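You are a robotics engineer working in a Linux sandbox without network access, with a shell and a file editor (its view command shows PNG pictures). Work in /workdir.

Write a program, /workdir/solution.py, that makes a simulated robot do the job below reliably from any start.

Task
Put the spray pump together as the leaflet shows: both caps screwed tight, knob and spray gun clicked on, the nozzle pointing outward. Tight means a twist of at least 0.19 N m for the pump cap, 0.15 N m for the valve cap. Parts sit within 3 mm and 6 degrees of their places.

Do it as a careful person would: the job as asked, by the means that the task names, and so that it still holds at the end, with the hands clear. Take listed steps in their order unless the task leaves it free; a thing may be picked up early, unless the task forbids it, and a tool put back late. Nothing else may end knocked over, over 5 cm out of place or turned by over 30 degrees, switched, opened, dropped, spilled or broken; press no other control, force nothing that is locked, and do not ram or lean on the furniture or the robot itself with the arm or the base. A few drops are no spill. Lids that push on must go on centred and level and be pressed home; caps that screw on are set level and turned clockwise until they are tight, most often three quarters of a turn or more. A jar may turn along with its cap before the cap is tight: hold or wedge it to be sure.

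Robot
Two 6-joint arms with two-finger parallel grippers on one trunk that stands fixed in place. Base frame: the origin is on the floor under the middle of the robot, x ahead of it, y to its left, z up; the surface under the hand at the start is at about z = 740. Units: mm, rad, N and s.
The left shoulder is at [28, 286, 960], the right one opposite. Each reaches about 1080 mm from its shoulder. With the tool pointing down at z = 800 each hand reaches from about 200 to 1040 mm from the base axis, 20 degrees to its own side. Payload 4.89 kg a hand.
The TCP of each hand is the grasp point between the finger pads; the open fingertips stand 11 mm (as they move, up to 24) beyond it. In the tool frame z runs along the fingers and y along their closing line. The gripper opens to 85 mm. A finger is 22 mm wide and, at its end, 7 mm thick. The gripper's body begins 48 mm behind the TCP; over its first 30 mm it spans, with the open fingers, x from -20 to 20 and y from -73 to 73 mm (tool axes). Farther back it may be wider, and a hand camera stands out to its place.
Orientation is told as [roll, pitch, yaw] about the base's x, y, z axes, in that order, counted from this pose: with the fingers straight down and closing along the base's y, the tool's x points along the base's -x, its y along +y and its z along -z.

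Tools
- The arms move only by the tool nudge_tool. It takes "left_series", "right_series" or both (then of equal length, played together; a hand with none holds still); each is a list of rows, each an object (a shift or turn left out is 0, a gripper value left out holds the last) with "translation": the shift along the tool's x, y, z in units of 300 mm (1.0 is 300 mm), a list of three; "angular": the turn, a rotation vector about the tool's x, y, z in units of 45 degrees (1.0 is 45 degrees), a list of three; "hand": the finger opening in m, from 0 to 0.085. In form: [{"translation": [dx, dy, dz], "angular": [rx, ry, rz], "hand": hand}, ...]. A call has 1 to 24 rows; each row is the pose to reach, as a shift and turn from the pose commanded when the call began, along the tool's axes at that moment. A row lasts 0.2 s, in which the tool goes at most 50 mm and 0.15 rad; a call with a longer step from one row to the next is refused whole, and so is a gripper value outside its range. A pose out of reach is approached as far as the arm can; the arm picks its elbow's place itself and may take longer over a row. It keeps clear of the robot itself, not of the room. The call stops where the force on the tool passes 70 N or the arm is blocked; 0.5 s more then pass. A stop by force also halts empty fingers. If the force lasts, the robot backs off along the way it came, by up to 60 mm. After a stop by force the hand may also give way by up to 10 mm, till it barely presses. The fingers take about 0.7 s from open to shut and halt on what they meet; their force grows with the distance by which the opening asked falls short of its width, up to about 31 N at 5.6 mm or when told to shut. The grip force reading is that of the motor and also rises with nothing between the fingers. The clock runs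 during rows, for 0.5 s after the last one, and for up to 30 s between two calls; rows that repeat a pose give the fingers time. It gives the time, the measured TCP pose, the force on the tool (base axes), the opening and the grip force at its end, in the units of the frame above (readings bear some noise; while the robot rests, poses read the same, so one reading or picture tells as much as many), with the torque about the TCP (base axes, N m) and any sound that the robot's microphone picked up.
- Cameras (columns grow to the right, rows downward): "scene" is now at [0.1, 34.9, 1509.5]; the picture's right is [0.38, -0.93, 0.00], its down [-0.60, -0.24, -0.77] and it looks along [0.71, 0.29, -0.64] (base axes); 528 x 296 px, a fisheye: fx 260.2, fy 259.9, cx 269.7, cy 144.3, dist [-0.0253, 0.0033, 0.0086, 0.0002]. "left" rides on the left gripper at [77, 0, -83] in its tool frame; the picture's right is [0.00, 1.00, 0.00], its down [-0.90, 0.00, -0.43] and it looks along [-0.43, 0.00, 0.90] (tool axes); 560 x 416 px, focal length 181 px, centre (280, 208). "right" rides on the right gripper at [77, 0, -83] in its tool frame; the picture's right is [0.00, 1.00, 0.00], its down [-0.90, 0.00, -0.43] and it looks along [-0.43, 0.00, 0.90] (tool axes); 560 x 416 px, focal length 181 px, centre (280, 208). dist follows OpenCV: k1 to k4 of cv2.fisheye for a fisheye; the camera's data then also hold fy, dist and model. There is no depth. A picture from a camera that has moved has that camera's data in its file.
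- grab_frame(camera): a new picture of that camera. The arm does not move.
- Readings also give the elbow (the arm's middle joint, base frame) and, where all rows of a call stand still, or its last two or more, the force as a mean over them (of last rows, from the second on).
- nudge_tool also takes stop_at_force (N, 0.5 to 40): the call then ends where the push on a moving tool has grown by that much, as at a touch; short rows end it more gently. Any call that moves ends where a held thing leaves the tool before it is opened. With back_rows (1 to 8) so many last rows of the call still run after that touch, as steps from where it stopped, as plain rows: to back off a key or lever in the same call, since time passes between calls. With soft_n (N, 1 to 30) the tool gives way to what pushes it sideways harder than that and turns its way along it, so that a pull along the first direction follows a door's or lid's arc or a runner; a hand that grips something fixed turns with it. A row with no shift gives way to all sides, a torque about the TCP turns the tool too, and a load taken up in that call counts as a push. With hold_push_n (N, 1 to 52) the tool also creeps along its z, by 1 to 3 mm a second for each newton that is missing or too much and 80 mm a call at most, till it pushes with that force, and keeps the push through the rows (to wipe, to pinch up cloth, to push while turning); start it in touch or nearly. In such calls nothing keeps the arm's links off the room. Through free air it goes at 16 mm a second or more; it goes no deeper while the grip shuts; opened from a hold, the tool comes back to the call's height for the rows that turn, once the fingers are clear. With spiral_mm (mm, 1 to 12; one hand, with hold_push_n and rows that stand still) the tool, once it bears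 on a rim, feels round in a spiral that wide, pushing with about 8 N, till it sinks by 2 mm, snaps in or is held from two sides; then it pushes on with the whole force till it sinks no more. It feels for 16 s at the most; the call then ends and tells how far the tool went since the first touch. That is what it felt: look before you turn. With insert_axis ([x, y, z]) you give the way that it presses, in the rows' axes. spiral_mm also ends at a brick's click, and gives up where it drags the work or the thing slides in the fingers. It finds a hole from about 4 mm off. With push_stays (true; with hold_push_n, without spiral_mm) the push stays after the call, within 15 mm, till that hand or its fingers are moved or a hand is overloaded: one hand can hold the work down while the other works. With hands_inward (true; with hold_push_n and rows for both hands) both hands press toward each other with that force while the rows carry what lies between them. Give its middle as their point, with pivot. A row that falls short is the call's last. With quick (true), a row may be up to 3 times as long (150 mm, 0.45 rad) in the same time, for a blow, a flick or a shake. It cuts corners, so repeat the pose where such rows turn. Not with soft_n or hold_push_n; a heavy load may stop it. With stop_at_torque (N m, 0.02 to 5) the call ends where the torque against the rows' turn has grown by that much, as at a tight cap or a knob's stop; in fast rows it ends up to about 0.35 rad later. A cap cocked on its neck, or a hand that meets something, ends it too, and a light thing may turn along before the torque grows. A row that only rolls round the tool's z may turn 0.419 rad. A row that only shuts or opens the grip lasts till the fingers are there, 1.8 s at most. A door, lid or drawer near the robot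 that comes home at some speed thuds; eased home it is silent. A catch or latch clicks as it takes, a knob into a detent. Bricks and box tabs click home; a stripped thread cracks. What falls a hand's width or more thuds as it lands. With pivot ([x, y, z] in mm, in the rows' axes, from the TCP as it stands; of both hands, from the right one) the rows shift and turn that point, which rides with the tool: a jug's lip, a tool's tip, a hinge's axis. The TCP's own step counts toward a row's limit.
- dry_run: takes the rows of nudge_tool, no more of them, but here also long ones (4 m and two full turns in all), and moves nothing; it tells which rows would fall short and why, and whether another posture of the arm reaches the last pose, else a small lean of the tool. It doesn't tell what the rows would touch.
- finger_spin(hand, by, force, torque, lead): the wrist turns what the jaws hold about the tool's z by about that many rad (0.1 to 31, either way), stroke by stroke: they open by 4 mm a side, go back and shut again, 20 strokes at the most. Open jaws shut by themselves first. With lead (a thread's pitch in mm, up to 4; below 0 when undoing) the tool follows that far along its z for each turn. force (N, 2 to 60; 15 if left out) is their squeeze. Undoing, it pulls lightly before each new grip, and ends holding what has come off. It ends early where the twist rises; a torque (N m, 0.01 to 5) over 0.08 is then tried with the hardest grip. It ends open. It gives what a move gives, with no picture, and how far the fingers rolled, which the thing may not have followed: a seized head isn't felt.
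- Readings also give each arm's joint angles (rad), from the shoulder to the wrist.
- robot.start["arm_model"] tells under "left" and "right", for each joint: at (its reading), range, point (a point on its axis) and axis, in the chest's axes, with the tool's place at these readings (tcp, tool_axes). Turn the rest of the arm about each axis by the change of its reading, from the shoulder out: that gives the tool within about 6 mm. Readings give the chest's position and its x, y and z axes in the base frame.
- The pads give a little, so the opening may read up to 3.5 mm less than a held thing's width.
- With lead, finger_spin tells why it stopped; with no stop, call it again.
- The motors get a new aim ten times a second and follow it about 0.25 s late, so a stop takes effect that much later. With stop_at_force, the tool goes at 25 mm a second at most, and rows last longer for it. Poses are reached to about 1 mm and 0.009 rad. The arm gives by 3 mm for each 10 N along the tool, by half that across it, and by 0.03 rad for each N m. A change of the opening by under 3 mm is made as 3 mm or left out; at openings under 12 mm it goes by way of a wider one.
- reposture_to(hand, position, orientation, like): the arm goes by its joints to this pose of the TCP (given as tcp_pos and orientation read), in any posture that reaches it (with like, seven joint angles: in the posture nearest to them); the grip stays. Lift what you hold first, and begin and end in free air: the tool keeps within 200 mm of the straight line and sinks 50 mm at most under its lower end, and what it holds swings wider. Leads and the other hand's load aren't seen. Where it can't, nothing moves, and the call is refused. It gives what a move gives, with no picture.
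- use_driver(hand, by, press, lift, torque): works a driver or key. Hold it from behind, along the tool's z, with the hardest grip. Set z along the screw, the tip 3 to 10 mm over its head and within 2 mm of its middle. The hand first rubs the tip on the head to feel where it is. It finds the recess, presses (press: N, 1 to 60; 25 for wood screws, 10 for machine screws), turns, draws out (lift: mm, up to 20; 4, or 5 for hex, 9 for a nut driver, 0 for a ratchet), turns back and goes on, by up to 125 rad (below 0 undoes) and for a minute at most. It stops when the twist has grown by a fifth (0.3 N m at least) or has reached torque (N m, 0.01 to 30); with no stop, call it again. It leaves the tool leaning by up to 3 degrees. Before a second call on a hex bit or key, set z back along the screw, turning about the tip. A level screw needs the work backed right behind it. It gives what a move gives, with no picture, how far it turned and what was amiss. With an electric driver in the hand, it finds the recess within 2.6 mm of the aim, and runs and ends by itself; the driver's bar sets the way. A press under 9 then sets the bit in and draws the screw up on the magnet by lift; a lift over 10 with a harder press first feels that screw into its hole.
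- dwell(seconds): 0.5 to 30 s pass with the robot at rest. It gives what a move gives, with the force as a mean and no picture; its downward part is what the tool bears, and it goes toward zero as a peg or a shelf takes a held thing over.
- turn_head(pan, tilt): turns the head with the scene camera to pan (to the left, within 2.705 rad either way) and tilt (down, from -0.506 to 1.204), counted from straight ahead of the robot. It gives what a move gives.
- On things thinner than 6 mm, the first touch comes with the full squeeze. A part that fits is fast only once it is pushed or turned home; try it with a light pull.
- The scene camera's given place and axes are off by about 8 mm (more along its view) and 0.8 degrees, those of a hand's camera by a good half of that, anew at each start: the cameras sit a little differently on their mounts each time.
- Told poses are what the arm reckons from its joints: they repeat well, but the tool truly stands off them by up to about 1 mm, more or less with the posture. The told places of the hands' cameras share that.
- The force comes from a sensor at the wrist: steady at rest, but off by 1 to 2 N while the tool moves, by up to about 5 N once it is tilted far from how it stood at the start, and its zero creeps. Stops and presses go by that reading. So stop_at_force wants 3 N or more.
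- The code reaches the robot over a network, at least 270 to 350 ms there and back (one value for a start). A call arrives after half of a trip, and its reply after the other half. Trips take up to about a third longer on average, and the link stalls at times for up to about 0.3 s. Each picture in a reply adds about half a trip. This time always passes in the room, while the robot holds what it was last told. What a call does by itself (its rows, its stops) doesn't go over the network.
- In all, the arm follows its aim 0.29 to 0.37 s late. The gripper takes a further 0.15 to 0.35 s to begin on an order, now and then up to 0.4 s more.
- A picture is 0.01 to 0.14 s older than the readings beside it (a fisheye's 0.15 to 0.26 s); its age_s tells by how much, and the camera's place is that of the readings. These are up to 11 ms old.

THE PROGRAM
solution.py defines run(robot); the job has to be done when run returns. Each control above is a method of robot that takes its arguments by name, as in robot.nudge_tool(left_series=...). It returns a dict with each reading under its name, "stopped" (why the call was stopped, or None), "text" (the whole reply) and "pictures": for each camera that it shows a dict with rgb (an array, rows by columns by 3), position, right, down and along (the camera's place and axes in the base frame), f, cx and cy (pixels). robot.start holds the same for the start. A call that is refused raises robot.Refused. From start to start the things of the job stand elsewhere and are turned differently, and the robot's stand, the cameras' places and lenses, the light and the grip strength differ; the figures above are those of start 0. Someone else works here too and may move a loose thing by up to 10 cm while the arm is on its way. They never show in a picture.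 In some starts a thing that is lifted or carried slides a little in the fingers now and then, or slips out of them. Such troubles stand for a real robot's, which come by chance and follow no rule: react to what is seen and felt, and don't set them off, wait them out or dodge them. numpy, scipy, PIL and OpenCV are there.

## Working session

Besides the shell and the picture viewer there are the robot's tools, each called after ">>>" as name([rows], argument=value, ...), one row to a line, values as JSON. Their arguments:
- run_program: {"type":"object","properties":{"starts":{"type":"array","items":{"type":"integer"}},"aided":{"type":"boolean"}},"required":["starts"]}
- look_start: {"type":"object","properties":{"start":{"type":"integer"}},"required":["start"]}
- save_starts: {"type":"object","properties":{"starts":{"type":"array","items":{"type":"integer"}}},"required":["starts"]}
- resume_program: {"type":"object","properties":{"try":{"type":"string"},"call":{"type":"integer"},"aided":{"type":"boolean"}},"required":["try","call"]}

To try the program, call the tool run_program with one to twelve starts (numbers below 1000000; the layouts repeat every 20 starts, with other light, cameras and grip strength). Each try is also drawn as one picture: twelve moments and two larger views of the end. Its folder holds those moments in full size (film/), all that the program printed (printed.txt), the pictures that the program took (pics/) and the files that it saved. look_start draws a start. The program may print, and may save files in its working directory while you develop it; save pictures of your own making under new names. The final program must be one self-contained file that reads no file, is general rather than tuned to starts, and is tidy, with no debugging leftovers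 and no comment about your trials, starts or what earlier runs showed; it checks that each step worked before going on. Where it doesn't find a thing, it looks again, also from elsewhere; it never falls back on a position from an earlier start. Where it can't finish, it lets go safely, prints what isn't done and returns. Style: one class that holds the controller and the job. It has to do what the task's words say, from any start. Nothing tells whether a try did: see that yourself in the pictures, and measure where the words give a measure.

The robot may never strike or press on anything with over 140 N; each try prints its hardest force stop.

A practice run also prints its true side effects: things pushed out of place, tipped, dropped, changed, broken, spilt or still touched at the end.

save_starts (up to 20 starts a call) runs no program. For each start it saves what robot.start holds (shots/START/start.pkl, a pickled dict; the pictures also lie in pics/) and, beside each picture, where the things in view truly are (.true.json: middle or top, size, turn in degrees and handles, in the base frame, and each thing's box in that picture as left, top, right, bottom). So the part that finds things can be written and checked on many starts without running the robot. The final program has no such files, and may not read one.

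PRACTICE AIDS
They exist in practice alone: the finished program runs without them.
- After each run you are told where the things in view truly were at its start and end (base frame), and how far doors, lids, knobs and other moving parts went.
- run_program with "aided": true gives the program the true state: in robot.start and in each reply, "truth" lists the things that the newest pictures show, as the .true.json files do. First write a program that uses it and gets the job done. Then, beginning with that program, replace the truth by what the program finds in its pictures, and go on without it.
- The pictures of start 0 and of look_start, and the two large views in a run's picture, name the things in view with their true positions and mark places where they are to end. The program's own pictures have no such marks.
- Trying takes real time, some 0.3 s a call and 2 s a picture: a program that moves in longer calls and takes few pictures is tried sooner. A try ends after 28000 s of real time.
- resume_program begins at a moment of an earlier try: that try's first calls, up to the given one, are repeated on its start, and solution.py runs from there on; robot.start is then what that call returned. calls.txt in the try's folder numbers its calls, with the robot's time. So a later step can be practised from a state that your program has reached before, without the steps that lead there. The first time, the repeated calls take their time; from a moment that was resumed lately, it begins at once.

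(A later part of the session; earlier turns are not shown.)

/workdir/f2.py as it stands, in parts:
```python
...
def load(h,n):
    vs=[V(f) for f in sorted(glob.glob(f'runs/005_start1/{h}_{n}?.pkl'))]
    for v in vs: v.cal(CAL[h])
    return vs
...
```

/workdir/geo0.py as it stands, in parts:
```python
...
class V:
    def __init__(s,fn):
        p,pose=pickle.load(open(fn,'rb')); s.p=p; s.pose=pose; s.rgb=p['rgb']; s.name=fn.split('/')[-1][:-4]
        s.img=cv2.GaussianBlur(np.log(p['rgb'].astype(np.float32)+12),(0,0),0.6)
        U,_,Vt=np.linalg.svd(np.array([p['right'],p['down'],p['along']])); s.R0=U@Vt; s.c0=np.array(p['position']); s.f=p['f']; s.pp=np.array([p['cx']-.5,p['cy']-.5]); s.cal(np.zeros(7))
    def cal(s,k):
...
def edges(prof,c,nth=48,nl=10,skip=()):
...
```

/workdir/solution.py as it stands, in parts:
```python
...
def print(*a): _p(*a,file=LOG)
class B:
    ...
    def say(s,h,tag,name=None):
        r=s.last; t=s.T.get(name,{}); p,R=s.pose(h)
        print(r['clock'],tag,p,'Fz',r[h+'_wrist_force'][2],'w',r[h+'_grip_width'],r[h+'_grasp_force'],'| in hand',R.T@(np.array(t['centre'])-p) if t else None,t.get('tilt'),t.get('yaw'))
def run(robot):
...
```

View /workdir/pics/a.png

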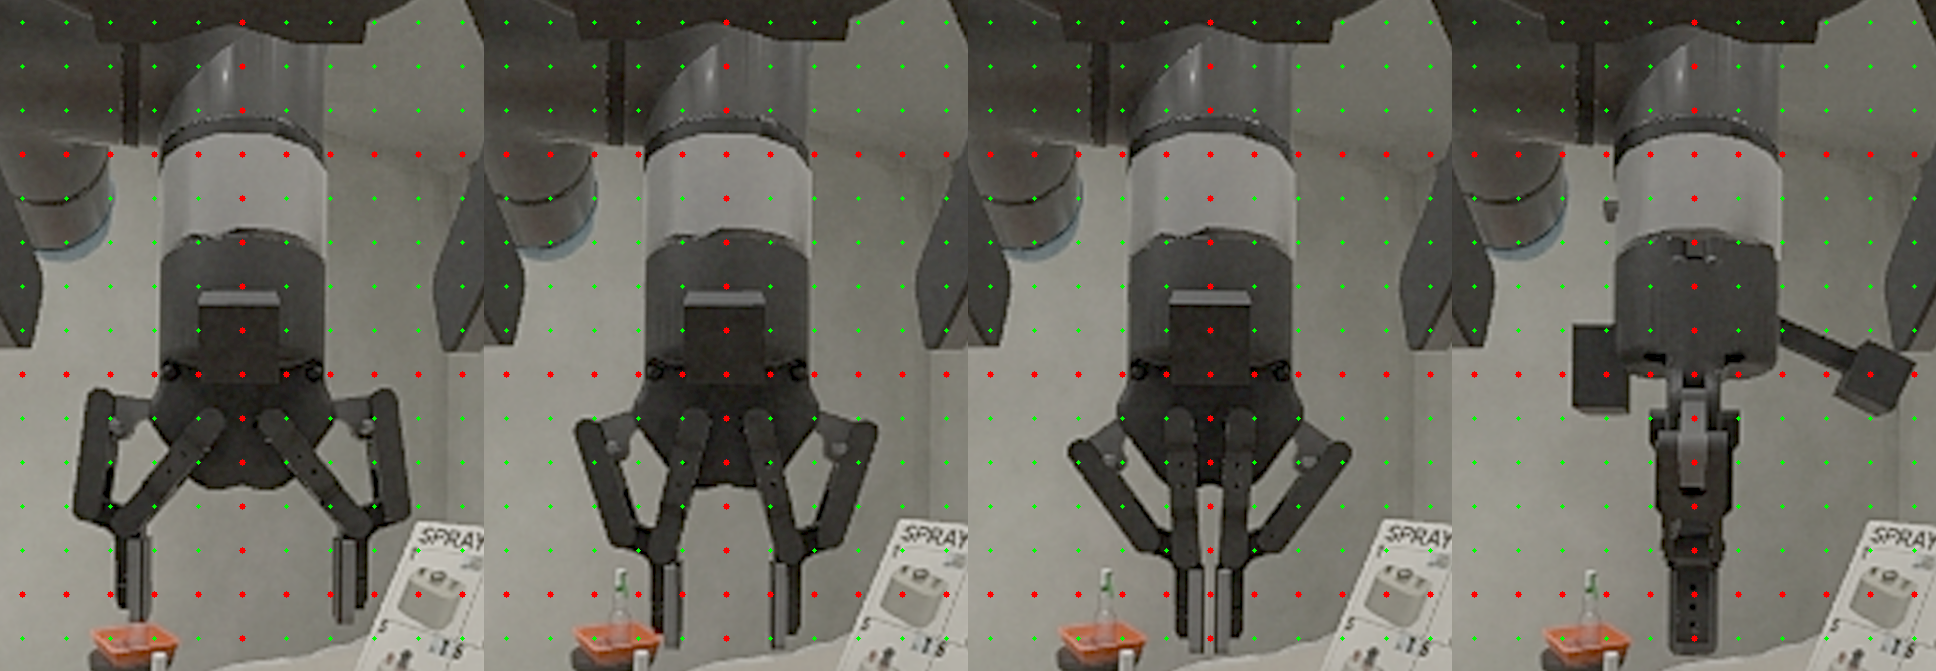

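```bash
mkdir -p /workdir/src; cd /workdir
cat > src/00_head.py <<'E'
"""Assembles the spray pump in the leaflet's order. Lengths are in mm, forces in N."""
from types import SimpleNamespace as Record

import cv2
import numpy as np
from scipy.spatial.transform import Rotation

X, Y, Z = np.eye(3)
HANDS = ("left", "right")
SIDE = {"left": 1, "right": -1}
OTHER = {"left": "right", "right": "left"}

# Outlines of round things: (radius, height, material up to the next corner), from the foot outward and up.
OUTLINES = {
    "relief valve": [(0, 0, "brass"), (6, 0, "brass"), (6, 14.3, "steel"), (6, 29.3, "steel"), (3.2, 29.5, "brass"),
                     (0, 30, "")],
    "valve cap": [(0, 24, "red"), (10.6, 24, "red"), (10.6, 0, "red"), (13.6, 0, "red"), (13.8, 28, "red"),
                  (0, 28, "")],
    "gasket": [(17.7, 0, "red"), (19.4, 0, "red"), (19.8, 8, "red"), (23.8, 8, "red"), (23.8, 12, "red"),
               (17.7, 12, "red"), (17.7, 0, "")],
    "barrel": [(0, 0, "grey"), (16.9, 0, "grey"), (16.9, 96, "grey"), (23.9, 96, "grey"), (23.9, 100, "grey"),
               (18.1, 100, "grey"), (18.1, 108, "grey"), (14.3, 108, "dark"), (14.3, 4, "dark"), (0, 4, "")],
    "piston": [(0, 0, "white"), (13.7, 0, "any"), (13.7, 13, "white"), (5.9, 13, "white"), (5.9, 134.7, "white"),
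               (0, 135, "")],
    "pump cap": [(6.7, 36, "dark"), (25, 36, "dark"), (25, 0, "dark"), (28.2, 0, "dark"), (28.2, 40, "dark"),
                 (6.7, 40, "dark"), (6.7, 36, "")],
    "knob": [(0, 14, "any"), (6.2, 14, "any"), (6.2, 0, "yellow"), (11.6, 0, "yellow"), (11.6, 18, "yellow"),
             (20.4, 18, "yellow"), (20.4, 29, "yellow"), (15.6, 34, "yellow"), (0, 34, "")],
    "suction tube": [(0, 0, "white"), (3.9, 0, "white"), (3.9, 110, "white"), (5.2, 110, "white"),
                     (5.2, 119, "white"), (10.5, 119, "white"), (10.5, 123, "white"), (6.3, 123, "white"),
                     (6.3, 136, "white"), (0, 136, "")],
    "spray gun": [(0, 30, "dark"), (11.5, 30, "dark"), (11.5, 0, "dark"), (14.8, 0, "dark"), (14.8, 34, "yellow"),
                  (15.5, 34, "yellow"), (15.5, 53, "yellow"), (12.4, 56, "yellow"), (6.3, 56, "red"),
                  (6.3, 61, "red"), (0, 61, "")],
    "nozzle": [(4.9, 14.8, "yellow"), (4.9, 40, "brass"), (6.2, 40, "brass"), (6.2, 49.5, "brass"), (0, 52, "")],
    "pump neck": [(24, 112, "white"), (24, 136, "white"), (20.45, 136, "any"), (20.45, 108, "")],
    "valve neck": [(10, 112, "white"), (10, 130, "white"), (7.05, 130, "any"), (7.05, 112, "")],
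    "gun neck": [(10.9, 112, "white"), (10.9, 131.8, "white"), (5.8, 131.5, "any"), (5.8, 108, "")],
    "piston holder": [(15, 0, "grey"), (18.5, 0, "grey"), (18.5, 13.5, "grey"), (15, 13.5, "grey"), (15, 0, "")],
    "tube holder": [(5.9, 0, "grey"), (8.8, 0, "grey"), (8.8, 60, "grey"), (5.9, 60, "grey"), (5.9, 0, "")],
    "barrel holder": [(18.5, 0, "grey"), (22, 0, "grey"), (22, 14, "grey"), (18.5, 14, "grey"), (18.5, 0, "")],
    "valve holder": [(7.5, 0, "grey"), (11, 0, "grey"), (11, 7, "grey"), (7.5, 7, "grey"), (7.5, 0, "")],
}
NOZZLE_HEIGHT = 45

# The tank's frame: origin on the board under the pump neck, y toward the valve neck, z up.
NECKS = {"pump neck": (0, 0), "valve neck": (0, 66), "gun neck": (0, -66)}
HOLDERS = {"piston holder": (60, 290), "tube holder": (60, -200), "barrel holder": (60, 200),
           "valve holder": (-60, -190)}
TANK_HALF = np.array([52.0, 96.0])
TANK_HEIGHT = 112
NECK_HEIGHT = 136
BOARD = np.array([[-180.0, -390.0], [140.0, 390.0]])
BOARD_THICKNESS = 12
TABLE_HEIGHT = 740

E
cat > src/10_geom.py <<'E'
    # ---------------------------------------------------------------- geometry

    @staticmethod
    def frame(position=(0, 0, 0), rotation=np.eye(3)):
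        pose = np.eye(4)
        pose[:3, :3], pose[:3, 3] = rotation, position
        return pose

    @staticmethod
    def turn(axis, degrees):
        return Rotation.from_rotvec(np.radians(degrees) * np.asarray(axis, float)).as_matrix()

    @staticmethod
    def place(pose, points):
        return np.asarray(points, float) @ pose[:3, :3].T + pose[:3, 3]

    @staticmethod
    def local(pose, points):
        return (np.asarray(points, float) - pose[:3, 3]) @ pose[:3, :3]

    @staticmethod
    def unit(vectors):
        return vectors / (np.linalg.norm(vectors, axis=-1, keepdims=True) + 1e-12)

    @staticmethod
    def angle(a, b):
        """Degrees between two unit vectors."""
        return float(np.degrees(np.arccos(np.clip(a @ b, -1, 1))))

    def shifted(self, pose, shift):
        return self.frame(shift) @ pose

    def swung(self, pose, rotation, pivot):
        return self.frame(pivot - rotation @ pivot, rotation) @ pose

    def upright_tool(self, position, yaw=0):
        return self.frame(position, self.turn(Z, yaw) @ np.diag([-1.0, 1.0, -1.0]))

    def solids(self, name, pose):
        """A thing as a list of solids of revolution: (corners, materials, pose)."""
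        outline = OUTLINES[name]
        found = [(np.array([c[:2] for c in outline], float), [c[2] for c in outline], pose)]
        if name == "spray gun":
            found += self.solids("nozzle", pose @ self.frame(NOZZLE_HEIGHT * Z, self.turn(Y, 90)))
        return found

    def fixtures(self, places, tank):
        return [s for name, xy in places.items() for s in self.solids(name, tank @ self.frame((*xy, 0)))]

    def cast(self, solids, origins, rays, near=0.7):
        """Distance along each ray to the first surface, and that surface's material."""
        best = np.full(len(rays), np.inf)
        material = np.full(len(rays), "", dtype="U6")
        for corners, materials, pose in solids:
            p = np.broadcast_to(self.local(pose, origins), rays.shape)
            d = rays @ pose[:3, :3]
            (r0, z0), (r1, z1) = corners[:-1].T[:, :, None], corners[1:].T[:, :, None]
            flat = np.abs(z1 - z0) < 0.6
            slope = (r1 - r0) / np.where(flat, 1, z1 - z0)
            radius = r0 + slope * (p[:, 2] - z0)
            a = d[:, 0] ** 2 + d[:, 1] ** 2 - (slope * d[:, 2]) ** 2 + 1e-12
            b = p[:, 0] * d[:, 0] + p[:, 1] * d[:, 1] - slope * radius * d[:, 2]
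            square = b * b - a * (p[:, 0] ** 2 + p[:, 1] ** 2 - radius ** 2)
            root = np.sqrt(np.maximum(square, 0))
            t = ((z0 + z1) / 2 - p[:, 2]) / (d[:, 2] + 1e-12)
            r = np.hypot(p[:, 0] + t * d[:, 0], p[:, 1] + t * d[:, 1])
            hits = np.where(flat & (t > near) & ((r - r0) * (r - r1) <= 0), t, np.inf)
            for t in ((root - b) / a, (-root - b) / a):
                z = p[:, 2] + t * d[:, 2]
                hit = ~flat & (square > 0) & (t > near) & ((z - z0) * (z - z1) <= 0)
                hits = np.where(hit, np.minimum(hits, t), hits)
            nearer = hits.min(0) < best
            best[nearer] = hits.min(0)[nearer]
            material[nearer] = np.array(materials)[hits.argmin(0)[nearer]]
        return best, material

    def cast_boxes(self, pose, boxes, origin, rays):
        p, d = self.local(pose, origin), rays @ pose[:3, :3] + 1e-12
        t = (np.asarray(boxes, float)[:, :, None, :] - p) / d
        enter, leave = t.min(1).max(2), t.max(1).min(2)
        return np.where((enter < leave) & (enter > 0), enter, np.inf).min(0)

    @staticmethod
    def fingertip(opening):
        """How far the fingertips stand beyond the TCP."""
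        return float(np.interp(opening, [0, 13, 28, 48, 57, 70, 85], [23.8, 24.1, 23.5, 20.9, 19.5, 16.2, 11]))

    def hand_boxes(self, opening):
        """The hand as boxes in the tool frame; the first eight are its fingers."""
        y, tip = opening / 2, self.fingertip(opening)
        elbow = 66 + 0.12 * opening
        finger = [((-11, y, tip - 38), (11, y + 7.5, tip)),
                  ((-8, y, tip - 38), (8, y + 14, tip - 5)),
                  ((-15, max(y - 3, 0), tip - 55), (15, y + 33, tip - 37)),
                  ((-19, max(y - 20, 0), -50), (19, (y + 39 + elbow) / 2, tip - 54))]
        mirrored = [((lo[0], -hi[1], lo[2]), (hi[0], -lo[1], hi[2])) for lo, hi in finger]
        body = [((-20, -elbow, -100), (20, elbow, -48)),
                ((-38, -17, -290), (38, 17, -96)), ((-17, -38, -290), (17, 38, -96)),
                ((-29, -29, -290), (29, 29, -96)),
                ((-57, -20, -124), (-20, 20, -80)), ((38, -16, -124), (102, 16, -79))]
        return np.array(finger + mirrored + body, float)

    @staticmethod
    def tank_boxes():
        return [((-x, -y, 0), (x, y, z)) for x, y, z in ((52, 60, 104), (46, 84, 106), (26, 95, 104), (38, 78, 112))]

E
cat > src/20_vision.py <<'E'
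    # ---------------------------------------------------------------- pictures

    def make_view(self, hand, picture, tool, opening):
        axes = Rotation.from_matrix(np.array([picture["right"], picture["down"], picture["along"]]).T).as_matrix()
        told = self.frame(picture["position"], axes)
        rgb = np.asarray(picture["rgb"], np.float32)
        return Record(hand=hand, told=told, camera=told @ self.mount[hand], tool=tool, opening=opening, rgb=rgb,
                      log=cv2.GaussianBlur(np.log(rgb + 14), (0, 0), 0.6), f=picture["f"],
                      centre=np.array([picture["cx"], picture["cy"]]) - 0.5, shades=None, fingers=None)

    def project(self, view, points, camera=None):
        q = self.local(view.camera if camera is None else camera, points)
        return q[..., :2] / np.maximum(q[..., 2:], 1.0) * view.f + view.centre

    def rays(self, view, pixels):
        flat = (np.asarray(pixels, float) - view.centre) / view.f
        return self.unit(np.concatenate([flat, np.ones_like(flat[..., :1])], -1) @ view.camera[:3, :3].T)

    def on_plane(self, view, pixels, height):
        rays, eye = self.rays(view, pixels), view.camera[:3, 3]
        return eye + rays * (height - eye[2]) / np.minimum(rays[..., 2:], -0.05)

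    @staticmethod
    def sample(image, pixels):
        grid = np.ascontiguousarray(pixels, np.float32)
        return cv2.remap(image, grid[..., 0], grid[..., 1], cv2.INTER_LINEAR, borderMode=cv2.BORDER_REPLICATE)

    @staticmethod
    def in_picture(view, pixels, margin=3):
        return ((pixels >= margin) & (pixels <= np.array(view.rgb.shape[1::-1]) - 1 - margin)).all(-1)

    def obstruction(self, view, rays, others=(), tank=True):
        """Distance along rays from the camera to the fingers, the tank's body or other things."""
        eye = view.camera[:3, 3]
        far = self.cast_boxes(view.tool, self.hand_boxes(view.opening)[:9], eye, rays)
        if tank and self.tank is not None:
            far = np.minimum(far, self.cast_boxes(self.tank, self.tank_boxes(), eye, rays))
        return np.minimum(far, self.cast(others, eye, rays)[0])

    # ---------------------------------------------------------------- fitting outlines to edges

    def contour(self, view, solids, others=()):
        """Visible points on the rims and silhouettes of solids, with their pixels and normals in the picture."""
        eye = view.camera[:3, 3]
        points, tangents = [], []
        for corners, _, pose in solids:
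            e = self.local(pose, eye)
            p, t = [], []
            for k, (r, z) in enumerate(corners):
                if r > 0 and not (k and (corners[0] == corners[k]).all()):
                    a = np.linspace(0, 2 * np.pi, int(14 + 2.2 * r), endpoint=False)
                    p.append(np.c_[r * np.cos(a), r * np.sin(a), np.full(len(a), z)])
                    t.append(np.c_[-np.sin(a), np.cos(a), 0 * a])
            for (r0, z0), (r1, z1) in zip(corners[:-1], corners[1:]):
                slope = (r1 - r0) / max(z1 - z0, 1e-3)
                cosine = (r0 + slope * (e[2] - z0)) / (np.hypot(e[0], e[1]) + 1e-6)
                if z1 - z0 > 2 and abs(cosine) < 1:
                    count = int((z1 - z0) / 3) + 1
                    z = z0 + (z1 - z0) * (np.arange(count) + 0.5) / count
                    r = r0 + slope * (z - z0)
                    for a in np.arctan2(e[1], e[0]) + np.arccos(cosine) * np.array([1, -1]):
                        p.append(np.c_[r * np.cos(a), r * np.sin(a), z])
                        t.append(np.tile([slope * np.cos(a), slope * np.sin(a), 1], (count, 1)))
            points.append(self.place(pose, np.vstack(p)))
            tangents.append(np.vstack(t) @ pose[:3, :3].T)
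        points, tangents = np.vstack(points), np.vstack(tangents)
        rays, distance = self.unit(points - eye), np.linalg.norm(points - eye, axis=1)
        pixels = self.project(view, points)
        seen = (self.in_picture(view, pixels) & np.isinf(self.cast(solids, points, -rays)[0])
                & (self.obstruction(view, rays, others) > distance - 1))
        along = self.unit(self.project(view, points + 0.1 * tangents) - pixels)
        return points[seen], pixels[seen], np.c_[-along[:, 1], along[:, 0]][seen]

    def edges_near(self, view, pixels, normals, reach):
        """Offset to the likeliest edge along each normal, and that edge's strength."""
        steps = np.arange(-reach - 1, reach + 1.01, 0.25)
        line = pixels[:, None] + steps[:, None] * normals[:, None]
        along = np.c_[normals[:, 1], -normals[:, 0]][:, None]
        profile = sum(self.sample(view.log, line + k * along) for k in (-1, 0, 1)) / 3
        slope, steps = np.linalg.norm(profile[:, 4:] - profile[:, :-4], axis=2), steps[2:-2]
        middle = slope[:, 2:-2]
        peak = (middle >= slope[:, 1:-3]) & (middle > slope[:, 3:-1])
        merit = np.where(peak, np.sqrt(middle) * np.exp(-0.5 * (steps[2:-2] / reach) ** 2), 0)
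        row, k = np.arange(len(pixels)), merit.argmax(1) + 2
        before, top, after = slope[row, k - 2], slope[row, k], slope[row, k + 2]
        fraction = 0.25 * (before - after) / np.minimum(before - 2 * top + after, -1e-6)
        return steps[k] + np.clip(fraction, -0.4, 0.4), np.where(merit.max(1) > 0, top, 0)

    def match(self, view, solids, others, reach):
        points, pixels, normals = self.contour(view, solids, others)
        if len(points) < 4:
            return None
        offset, strength = self.edges_near(view, pixels, normals, reach)
        return Record(view=view, points=points, normals=normals, targets=pixels + offset[:, None] * normals,
                      offset=offset, weight=np.clip((strength - 0.035) / 0.12, 0, 1))

    @staticmethod
    def solve(residuals, weights, start, spread, scale):
        """Robust least squares with a Gaussian prior of the given spread about zero."""
        x = start.copy()
        base = residuals(x)
        jacobian = np.array([residuals(x + 0.01 * e) - base for e in np.eye(len(x))]).T / 0.01
        for _ in range(5):
            error = base + jacobian @ (x - start)
            w = weights / (1 + (error / scale) ** 2) ** 1.5
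            normal = jacobian.T @ (jacobian * w[:, None]) + np.diag(spread ** -2.0)
            x -= np.linalg.solve(normal, jacobian.T @ (w * error) + x * spread ** -2.0)
        return x

    def fit(self, shape, pose, views, spread, axes=np.eye(3), pivot=None, others=(), reaches=(3, 2, 1.5, 1.2),
            prior=None):
        """Moves a shape onto its edges. spread: how far it may shift (mm) and turn (degrees) in the given axes.

        Returns the pose and the share of the visible outline that lies on an edge."""
        prior = pose if prior is None else prior
        pivot = prior[:3, 3] if pivot is None else pivot
        spread = np.maximum(np.array(spread, float), 1e-3)

        def posed(x):
            return self.shifted(self.swung(prior, self.turn(axes @ x[3:], 1), pivot), axes @ x[:3])

        change = pose @ np.linalg.inv(prior)
        x = np.r_[(self.place(change, pivot) - pivot) @ axes,
                  Rotation.from_matrix(change[:3, :3]).as_rotvec(degrees=True) @ axes]
        support = 0.0
        for reach in (*reaches, None):
            pose = posed(x)
            matches = [m for m in (self.match(v, shape(pose), others, reach or 1.2) for v in views) if m]
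            if not matches:
                return pose, 0.0
            weights = np.concatenate([m.weight for m in matches])
            if reach is None:
                support = float(np.mean(weights * (np.abs(np.concatenate([m.offset for m in matches])) < 0.75)))
                break
            own = [self.local(pose, m.points) for m in matches]

            def residuals(x):
                moved = posed(x)
                return np.concatenate([((self.project(m.view, self.place(moved, p)) - m.targets) * m.normals).sum(1)
                                       for m, p in zip(matches, own)])

            x = self.solve(residuals, weights * EDGE_WEIGHT, x, spread, reach / 2.2)
        return pose, support

    def edge_shift(self, view, solids, radius):
        """The shift in pixels that lays a whole outline best on the picture's edges, and how well."""
        _, pixels, normals = self.contour(view, solids)
        if len(pixels) < 20:
            return np.zeros(2), 0.0
        grey = cv2.GaussianBlur(view.log.mean(2), (0, 0), 0.8)
        slope = np.dstack([cv2.Sobel(grey, cv2.CV_32F, 1, 0), cv2.Sobel(grey, cv2.CV_32F, 0, 1)]) / 8
        shifts = np.mgrid[-radius:radius + 1, -radius:radius + 1].reshape(2, -1).T.astype(float)
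        found = self.sample(slope, pixels + shifts[:, None])
        across = np.abs((found * normals).sum(2))
        merit = (np.minimum(across / 0.05, 1) * (across / (np.linalg.norm(found, axis=2) + 1e-3)) ** 4).mean(1)
        return shifts[merit.argmax()], float(merit.max())

E
cat > src/30_tank.py <<'E'
    # ---------------------------------------------------------------- finding the tank, calibrating the cameras

    def spot_tank(self, view):
        """Rough pose of the white tank on the brown board, and how well the picture agrees with it."""
        top = np.mgrid[-42:43:14, -84:85:14].reshape(2, -1).T
        top = top[np.hypot(*top.T) > 30]
        ring = np.mgrid[-200:161:20, -410:411:20].reshape(2, -1).T
        ring = ring[(np.abs(ring) > (110, 150)).any(1)]
        on_board = ((ring > BOARD[0]) & (ring < BOARD[1])).all(1)
        keep = ~on_board | (np.arange(len(ring)) % 2 == 0)
        points = np.vstack([np.c_[top, np.full(len(top), TANK_HEIGHT)], np.c_[ring, np.zeros(len(ring))][keep]])
        expected = np.r_[np.ones(len(top)), np.where(on_board, 0, 0.6)[keep]]
        blue = cv2.GaussianBlur(view.log[..., 2], (0, 0), 1.5)
        pixels = np.mgrid[:blue.shape[0], :blue.shape[1]][::-1].reshape(2, -1).T
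        free = np.isinf(self.obstruction(view, self.rays(view, pixels), tank=False)).reshape(blue.shape)
        free = np.pad(free[1:-1, 1:-1], 1).astype(np.float32)
        best = (-1.0, np.array([600.0, 0.0]), 0.0)
        for span, step, swing, turn in ((360, 15, 42, 6), (18, 3, 6, 1.5)):
            _, middle, heading = best
            spots = middle + np.mgrid[-span:span + 1:step, -span:span + 1:step].reshape(2, -1).T
            spots = np.c_[spots, np.full(len(spots), TABLE_HEIGHT + BOARD_THICKNESS)]
            for yaw in heading + np.arange(-swing, swing + 0.1, turn):
                pixels = self.project(view, spots[:, None] + points @ self.turn(Z, yaw).T)
                w, value = self.sample(free, pixels), self.sample(blue, pixels)
                count = w.sum(1, keepdims=True) + 1e-6
                a = value - (w * value).sum(1, keepdims=True) / count
                b = expected - (w * expected).sum(1, keepdims=True) / count
                merit = (w * a * b).sum(1) / np.sqrt((w * a * a).sum(1) * (w * b * b).sum(1) + 1e-6)
                merit *= np.minimum(count[:, 0] / len(points) / 0.7, 1)
                if merit.max() > best[0]:
                    best = (float(merit.max()), spots[merit.argmax(), :2], yaw)
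        return self.frame((*best[1], TABLE_HEIGHT + BOARD_THICKNESS), self.turn(Z, best[2])), best[0]

    def fit_camera(self, views, tank, height_spread):
        """Fits a hand camera's mount and the tank's pose to views of the necks; returns the pose and support."""
        hand = views[0].hand
        base_mount = self.mount[hand]
        spread = np.array([8, 8, 10, 0.8, 0.8, 0.8, 20, 20, height_spread, 4], float)

        def posed(x):
            return (base_mount @ self.frame(x[:3], self.turn(x[3:6], 1)),
                    self.frame(tank[:3, 3] + x[6:9], self.turn(Z, x[9]) @ tank[:3, :3]))

        x, support = np.zeros(10), 0.0
        for search, reach in ((28, 3), (10, 3), (0, 3), (0, 2), (0, 1.5), (0, 1.2), (0, 1.2)):
            self.mount[hand], self.tank = posed(x)
            necks, matches = self.fixtures(NECKS, self.tank), []
            for view in views:
                view.camera = view.told @ self.mount[hand]
                shift = self.edge_shift(view, necks[:1] if search > 10 else necks, search)[0] if search else 0
                matches.append(self.match(Record(**{**vars(view), "centre": view.centre + shift}),
                                          necks[:1] if search > 10 else necks, (), reach))
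            matches = [(v, m) for v, m in zip(views, matches) if m]
            if not matches:
                return 0.0
            own = [self.local(self.tank, m.points) for _, m in matches]
            weights = np.concatenate([m.weight for _, m in matches])
            support = float(np.mean(weights * (np.abs(np.concatenate([m.offset for _, m in matches])) < 0.75)))

            def residuals(x):
                mount, pose = posed(x)
                return np.concatenate([((self.project(v, self.place(pose, p), v.told @ mount) - m.targets)
                                        * m.normals).sum(1) for (v, m), p in zip(matches, own)])

            x = self.solve(residuals, weights * EDGE_WEIGHT, x, spread, 20 if search else reach / 2.2)
        self.mount[hand], self.tank = posed(x)
        for view in views:
            view.camera = view.told @ self.mount[hand]
        return support

E
cat > build.py <<'E'
import glob,sys
def source():
    fs=sorted(glob.glob('/workdir/src/[0-9]*.py'))
    return ''.join(open(f).read() for f in fs)
if __name__=='__main__':
    s=source()
    if len(sys.argv)>1: s+='\n\n'+''.join(open(f).read() for f in sys.argv[1:])
    open('/workdir/solution.py','w').write(s)
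E
cat > src/05_class.py <<'E'
EDGE_WEIGHT = 0.6


class PumpAssembly:
    def __init__(self, robot):
        self.mount = {hand: np.eye(4) for hand in HANDS}
        self.tank = None

E
cat > off.py <<'E'
import build,pickle,glob,time,numpy as np,cv2,os
np.set_printoptions(precision=2,suppress=True,linewidth=170)
exec(compile(build.source(),'src','exec'),globals())
def job():
    j=PumpAssembly.__new__(PumpAssembly); j.mount={h:np.eye(4) for h in HANDS}; j.tank=None; j.parts={}; j.white={h:None for h in HANDS}; return j
def oldviews(j,pat):
    out=[]
    for f in sorted(glob.glob(pat)):
        p,pose,r,T=pickle.load(open(f,'rb')); h=os.path.basename(f).split('_')[1]
        v=j.make_view(h,p,j.frame(*pose),r[h+'_grip_width']); v.T=T; v.name=f; out.append(v)
    return out
def draw(j,v,solids,half=60,sc=4,others=(),text=''):
    _,uv,_=j.contour(v,solids,others)
    c=j.project(v,np.mean([j.place(s[2],[0,0,s[0][:,1].mean()]) for s in solids],0)).round().astype(int).clip(0,[559,415])
    im=cv2.copyMakeBorder(v.rgb[...,::-1].astype(np.uint8),300,300,300,300,0)[c[1]+300-half:c[1]+300+half,c[0]+300-half:c[0]+300+half]
    im=cv2.resize(im,None,fx=sc,fy=sc,interpolation=cv2.INTER_CUBIC); im=(255*(im/255.)**0.7).astype(np.uint8)
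    for u in (uv-c+half+.5)*sc-.5: cv2.circle(im,(int(u[0]*16),int(u[1]*16)),14,(0,255,0),-1,cv2.LINE_AA,4)
    im=cv2.rotate(im,cv2.ROTATE_180); cv2.putText(im,text,(3,14),0,0.45,(0,255,255),1); return im
def grid(ims,cols,out='/workdir/pics/a.png'):
    ims=[cv2.resize(i,ims[0].shape[1::-1]) for i in ims]
    while len(ims)%cols: ims.append(np.zeros_like(ims[0]))
    cv2.imwrite(out,np.vstack([np.hstack(ims[i:i+cols]) for i in range(0,len(ims),cols)]))
def yaw(T): return np.degrees(np.arctan2(T[1,0],T[0,0]))
def six(T): return np.r_[T[:3,3],Rotation.from_matrix(T[:3,:3]).as_rotvec(degrees=True)]
E
cat > t1.py <<'E'
from off import *
cal={}
for s in (2,3,4,5):
    j=job()
    for h in HANDS:
        v=oldviews(j,f'runs/009_start{s}/*{h}_high.pkl')[0]; t=time.time(); T,m=j.spot_tank(v); tk=np.array(v.T['pump tank']['centre']); tk[2]=752
        print(s,h,'spot',T[:3,3]-tk,round(yaw(T),1),round(m,2),round(time.time()-t,1))
        vs=oldviews(j,f'runs/009_start{s}/*{h}_cal.pkl'); t=time.time()
        for hs in (10,0.01):
            j.mount[h]=np.eye(4); q=j.fit_camera(vs,T,hs); print('   ',round(q,2),j.tank[:3,3]-tk,round(yaw(j.tank),2),six(j.mount[h]),round(time.time()-t,1))
    cal[s]=(j.mount,j.tank)
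pickle.dump(cal,open('cal9.pkl','wb'))
E
python3 t1.py
```

```text
2 left spot [ 3. -9.  0.] 0.0 0.82 1.9
    0.73 [-1.2  -0.34 -1.83] -0.05 [ 6.33 -1.98 -2.49  0.5   0.1   0.29] 0.4
    0.73 [-1.2  -0.34 -0.  ] -0.04 [ 6.33 -1.19 -4.14  0.5   0.1   0.29] 0.9
2 right spot [-3. -3.  0.] 0.0 0.86 1.9
    0.7 [ 0.19 -0.09  2.86] 0.12 [ 2.01  6.76  3.01  0.42  0.22 -0.25] 0.4
    0.7 [ 0.18 -0.09  0.  ] 0.12 [ 2.02  5.51  5.58  0.42  0.22 -0.25] 0.8
3 left spot [-5.  3.  0.] 0.0 0.82 1.7
    0.7 [-0.25 -0.33 -0.11] 0.13 [-3.99  3.79  2.52 -0.05 -0.16  0.02] 0.4
    0.7 [-0.25 -0.33 -0.  ] 0.13 [-3.99  3.85  2.42 -0.04 -0.16  0.02] 0.7
3 right spot [10. 12.  0.] -1.5 0.8 1.5
    0.6 [-0.41  0.68  3.16] -0.2 [-4.16 -3.8  -2.88  0.16 -0.18 -0.09] 0.3
    0.6 [-0.4   0.68  0.  ] -0.19 [-4.14 -5.18 -0.02  0.15 -0.18 -0.1 ] 0.7
4 left spot [ 4. -4.  0.] 3.0 0.79 1.4
    0.79 [-0.22  0.27  2.24] -0.11 [ 0.   -2.55 -0.45  0.39 -0.16  0.77] 0.3
    0.79 [-0.22  0.26  0.  ] -0.11 [-0.02 -3.48  1.56  0.4  -0.15  0.78] 0.7
4 right spot [4. 5. 0.] 0.0 0.86 1.4
    0.75 [ 0.14 -0.12 -1.99] 0.1 [-6.51 -1.82 -3.32  0.11  0.11  0.29] 0.3
    0.75 [ 0.13 -0.12 -0.  ] 0.1 [-6.5  -0.98 -5.12  0.1   0.11  0.29] 0.7
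5 left spot [4. 2. 0.] 0.0 0.8 1.3
    0.47 [0.85 0.29 2.53] -0.06 [-5.49 -1.65  0.81  0.17  0.21 -0.01] 0.4
    0.47 [0.84 0.3  0.  ] -0.05 [-5.49 -2.75  3.09  0.17  0.22 -0.01] 0.7
5 right spot [-5. -4.  0.] 0.0 0.86 1.1
    0.69 [-0.78 -0.09 -3.23] -0.27 [ 2.04  5.37  2.35  0.07 -0.04  0.2 ] 0.3
    0.68 [-0.78 -0.1  -0.  ] -0.27 [ 2.05  6.8  -0.55  0.09 -0.05  0.19] 0.7
```

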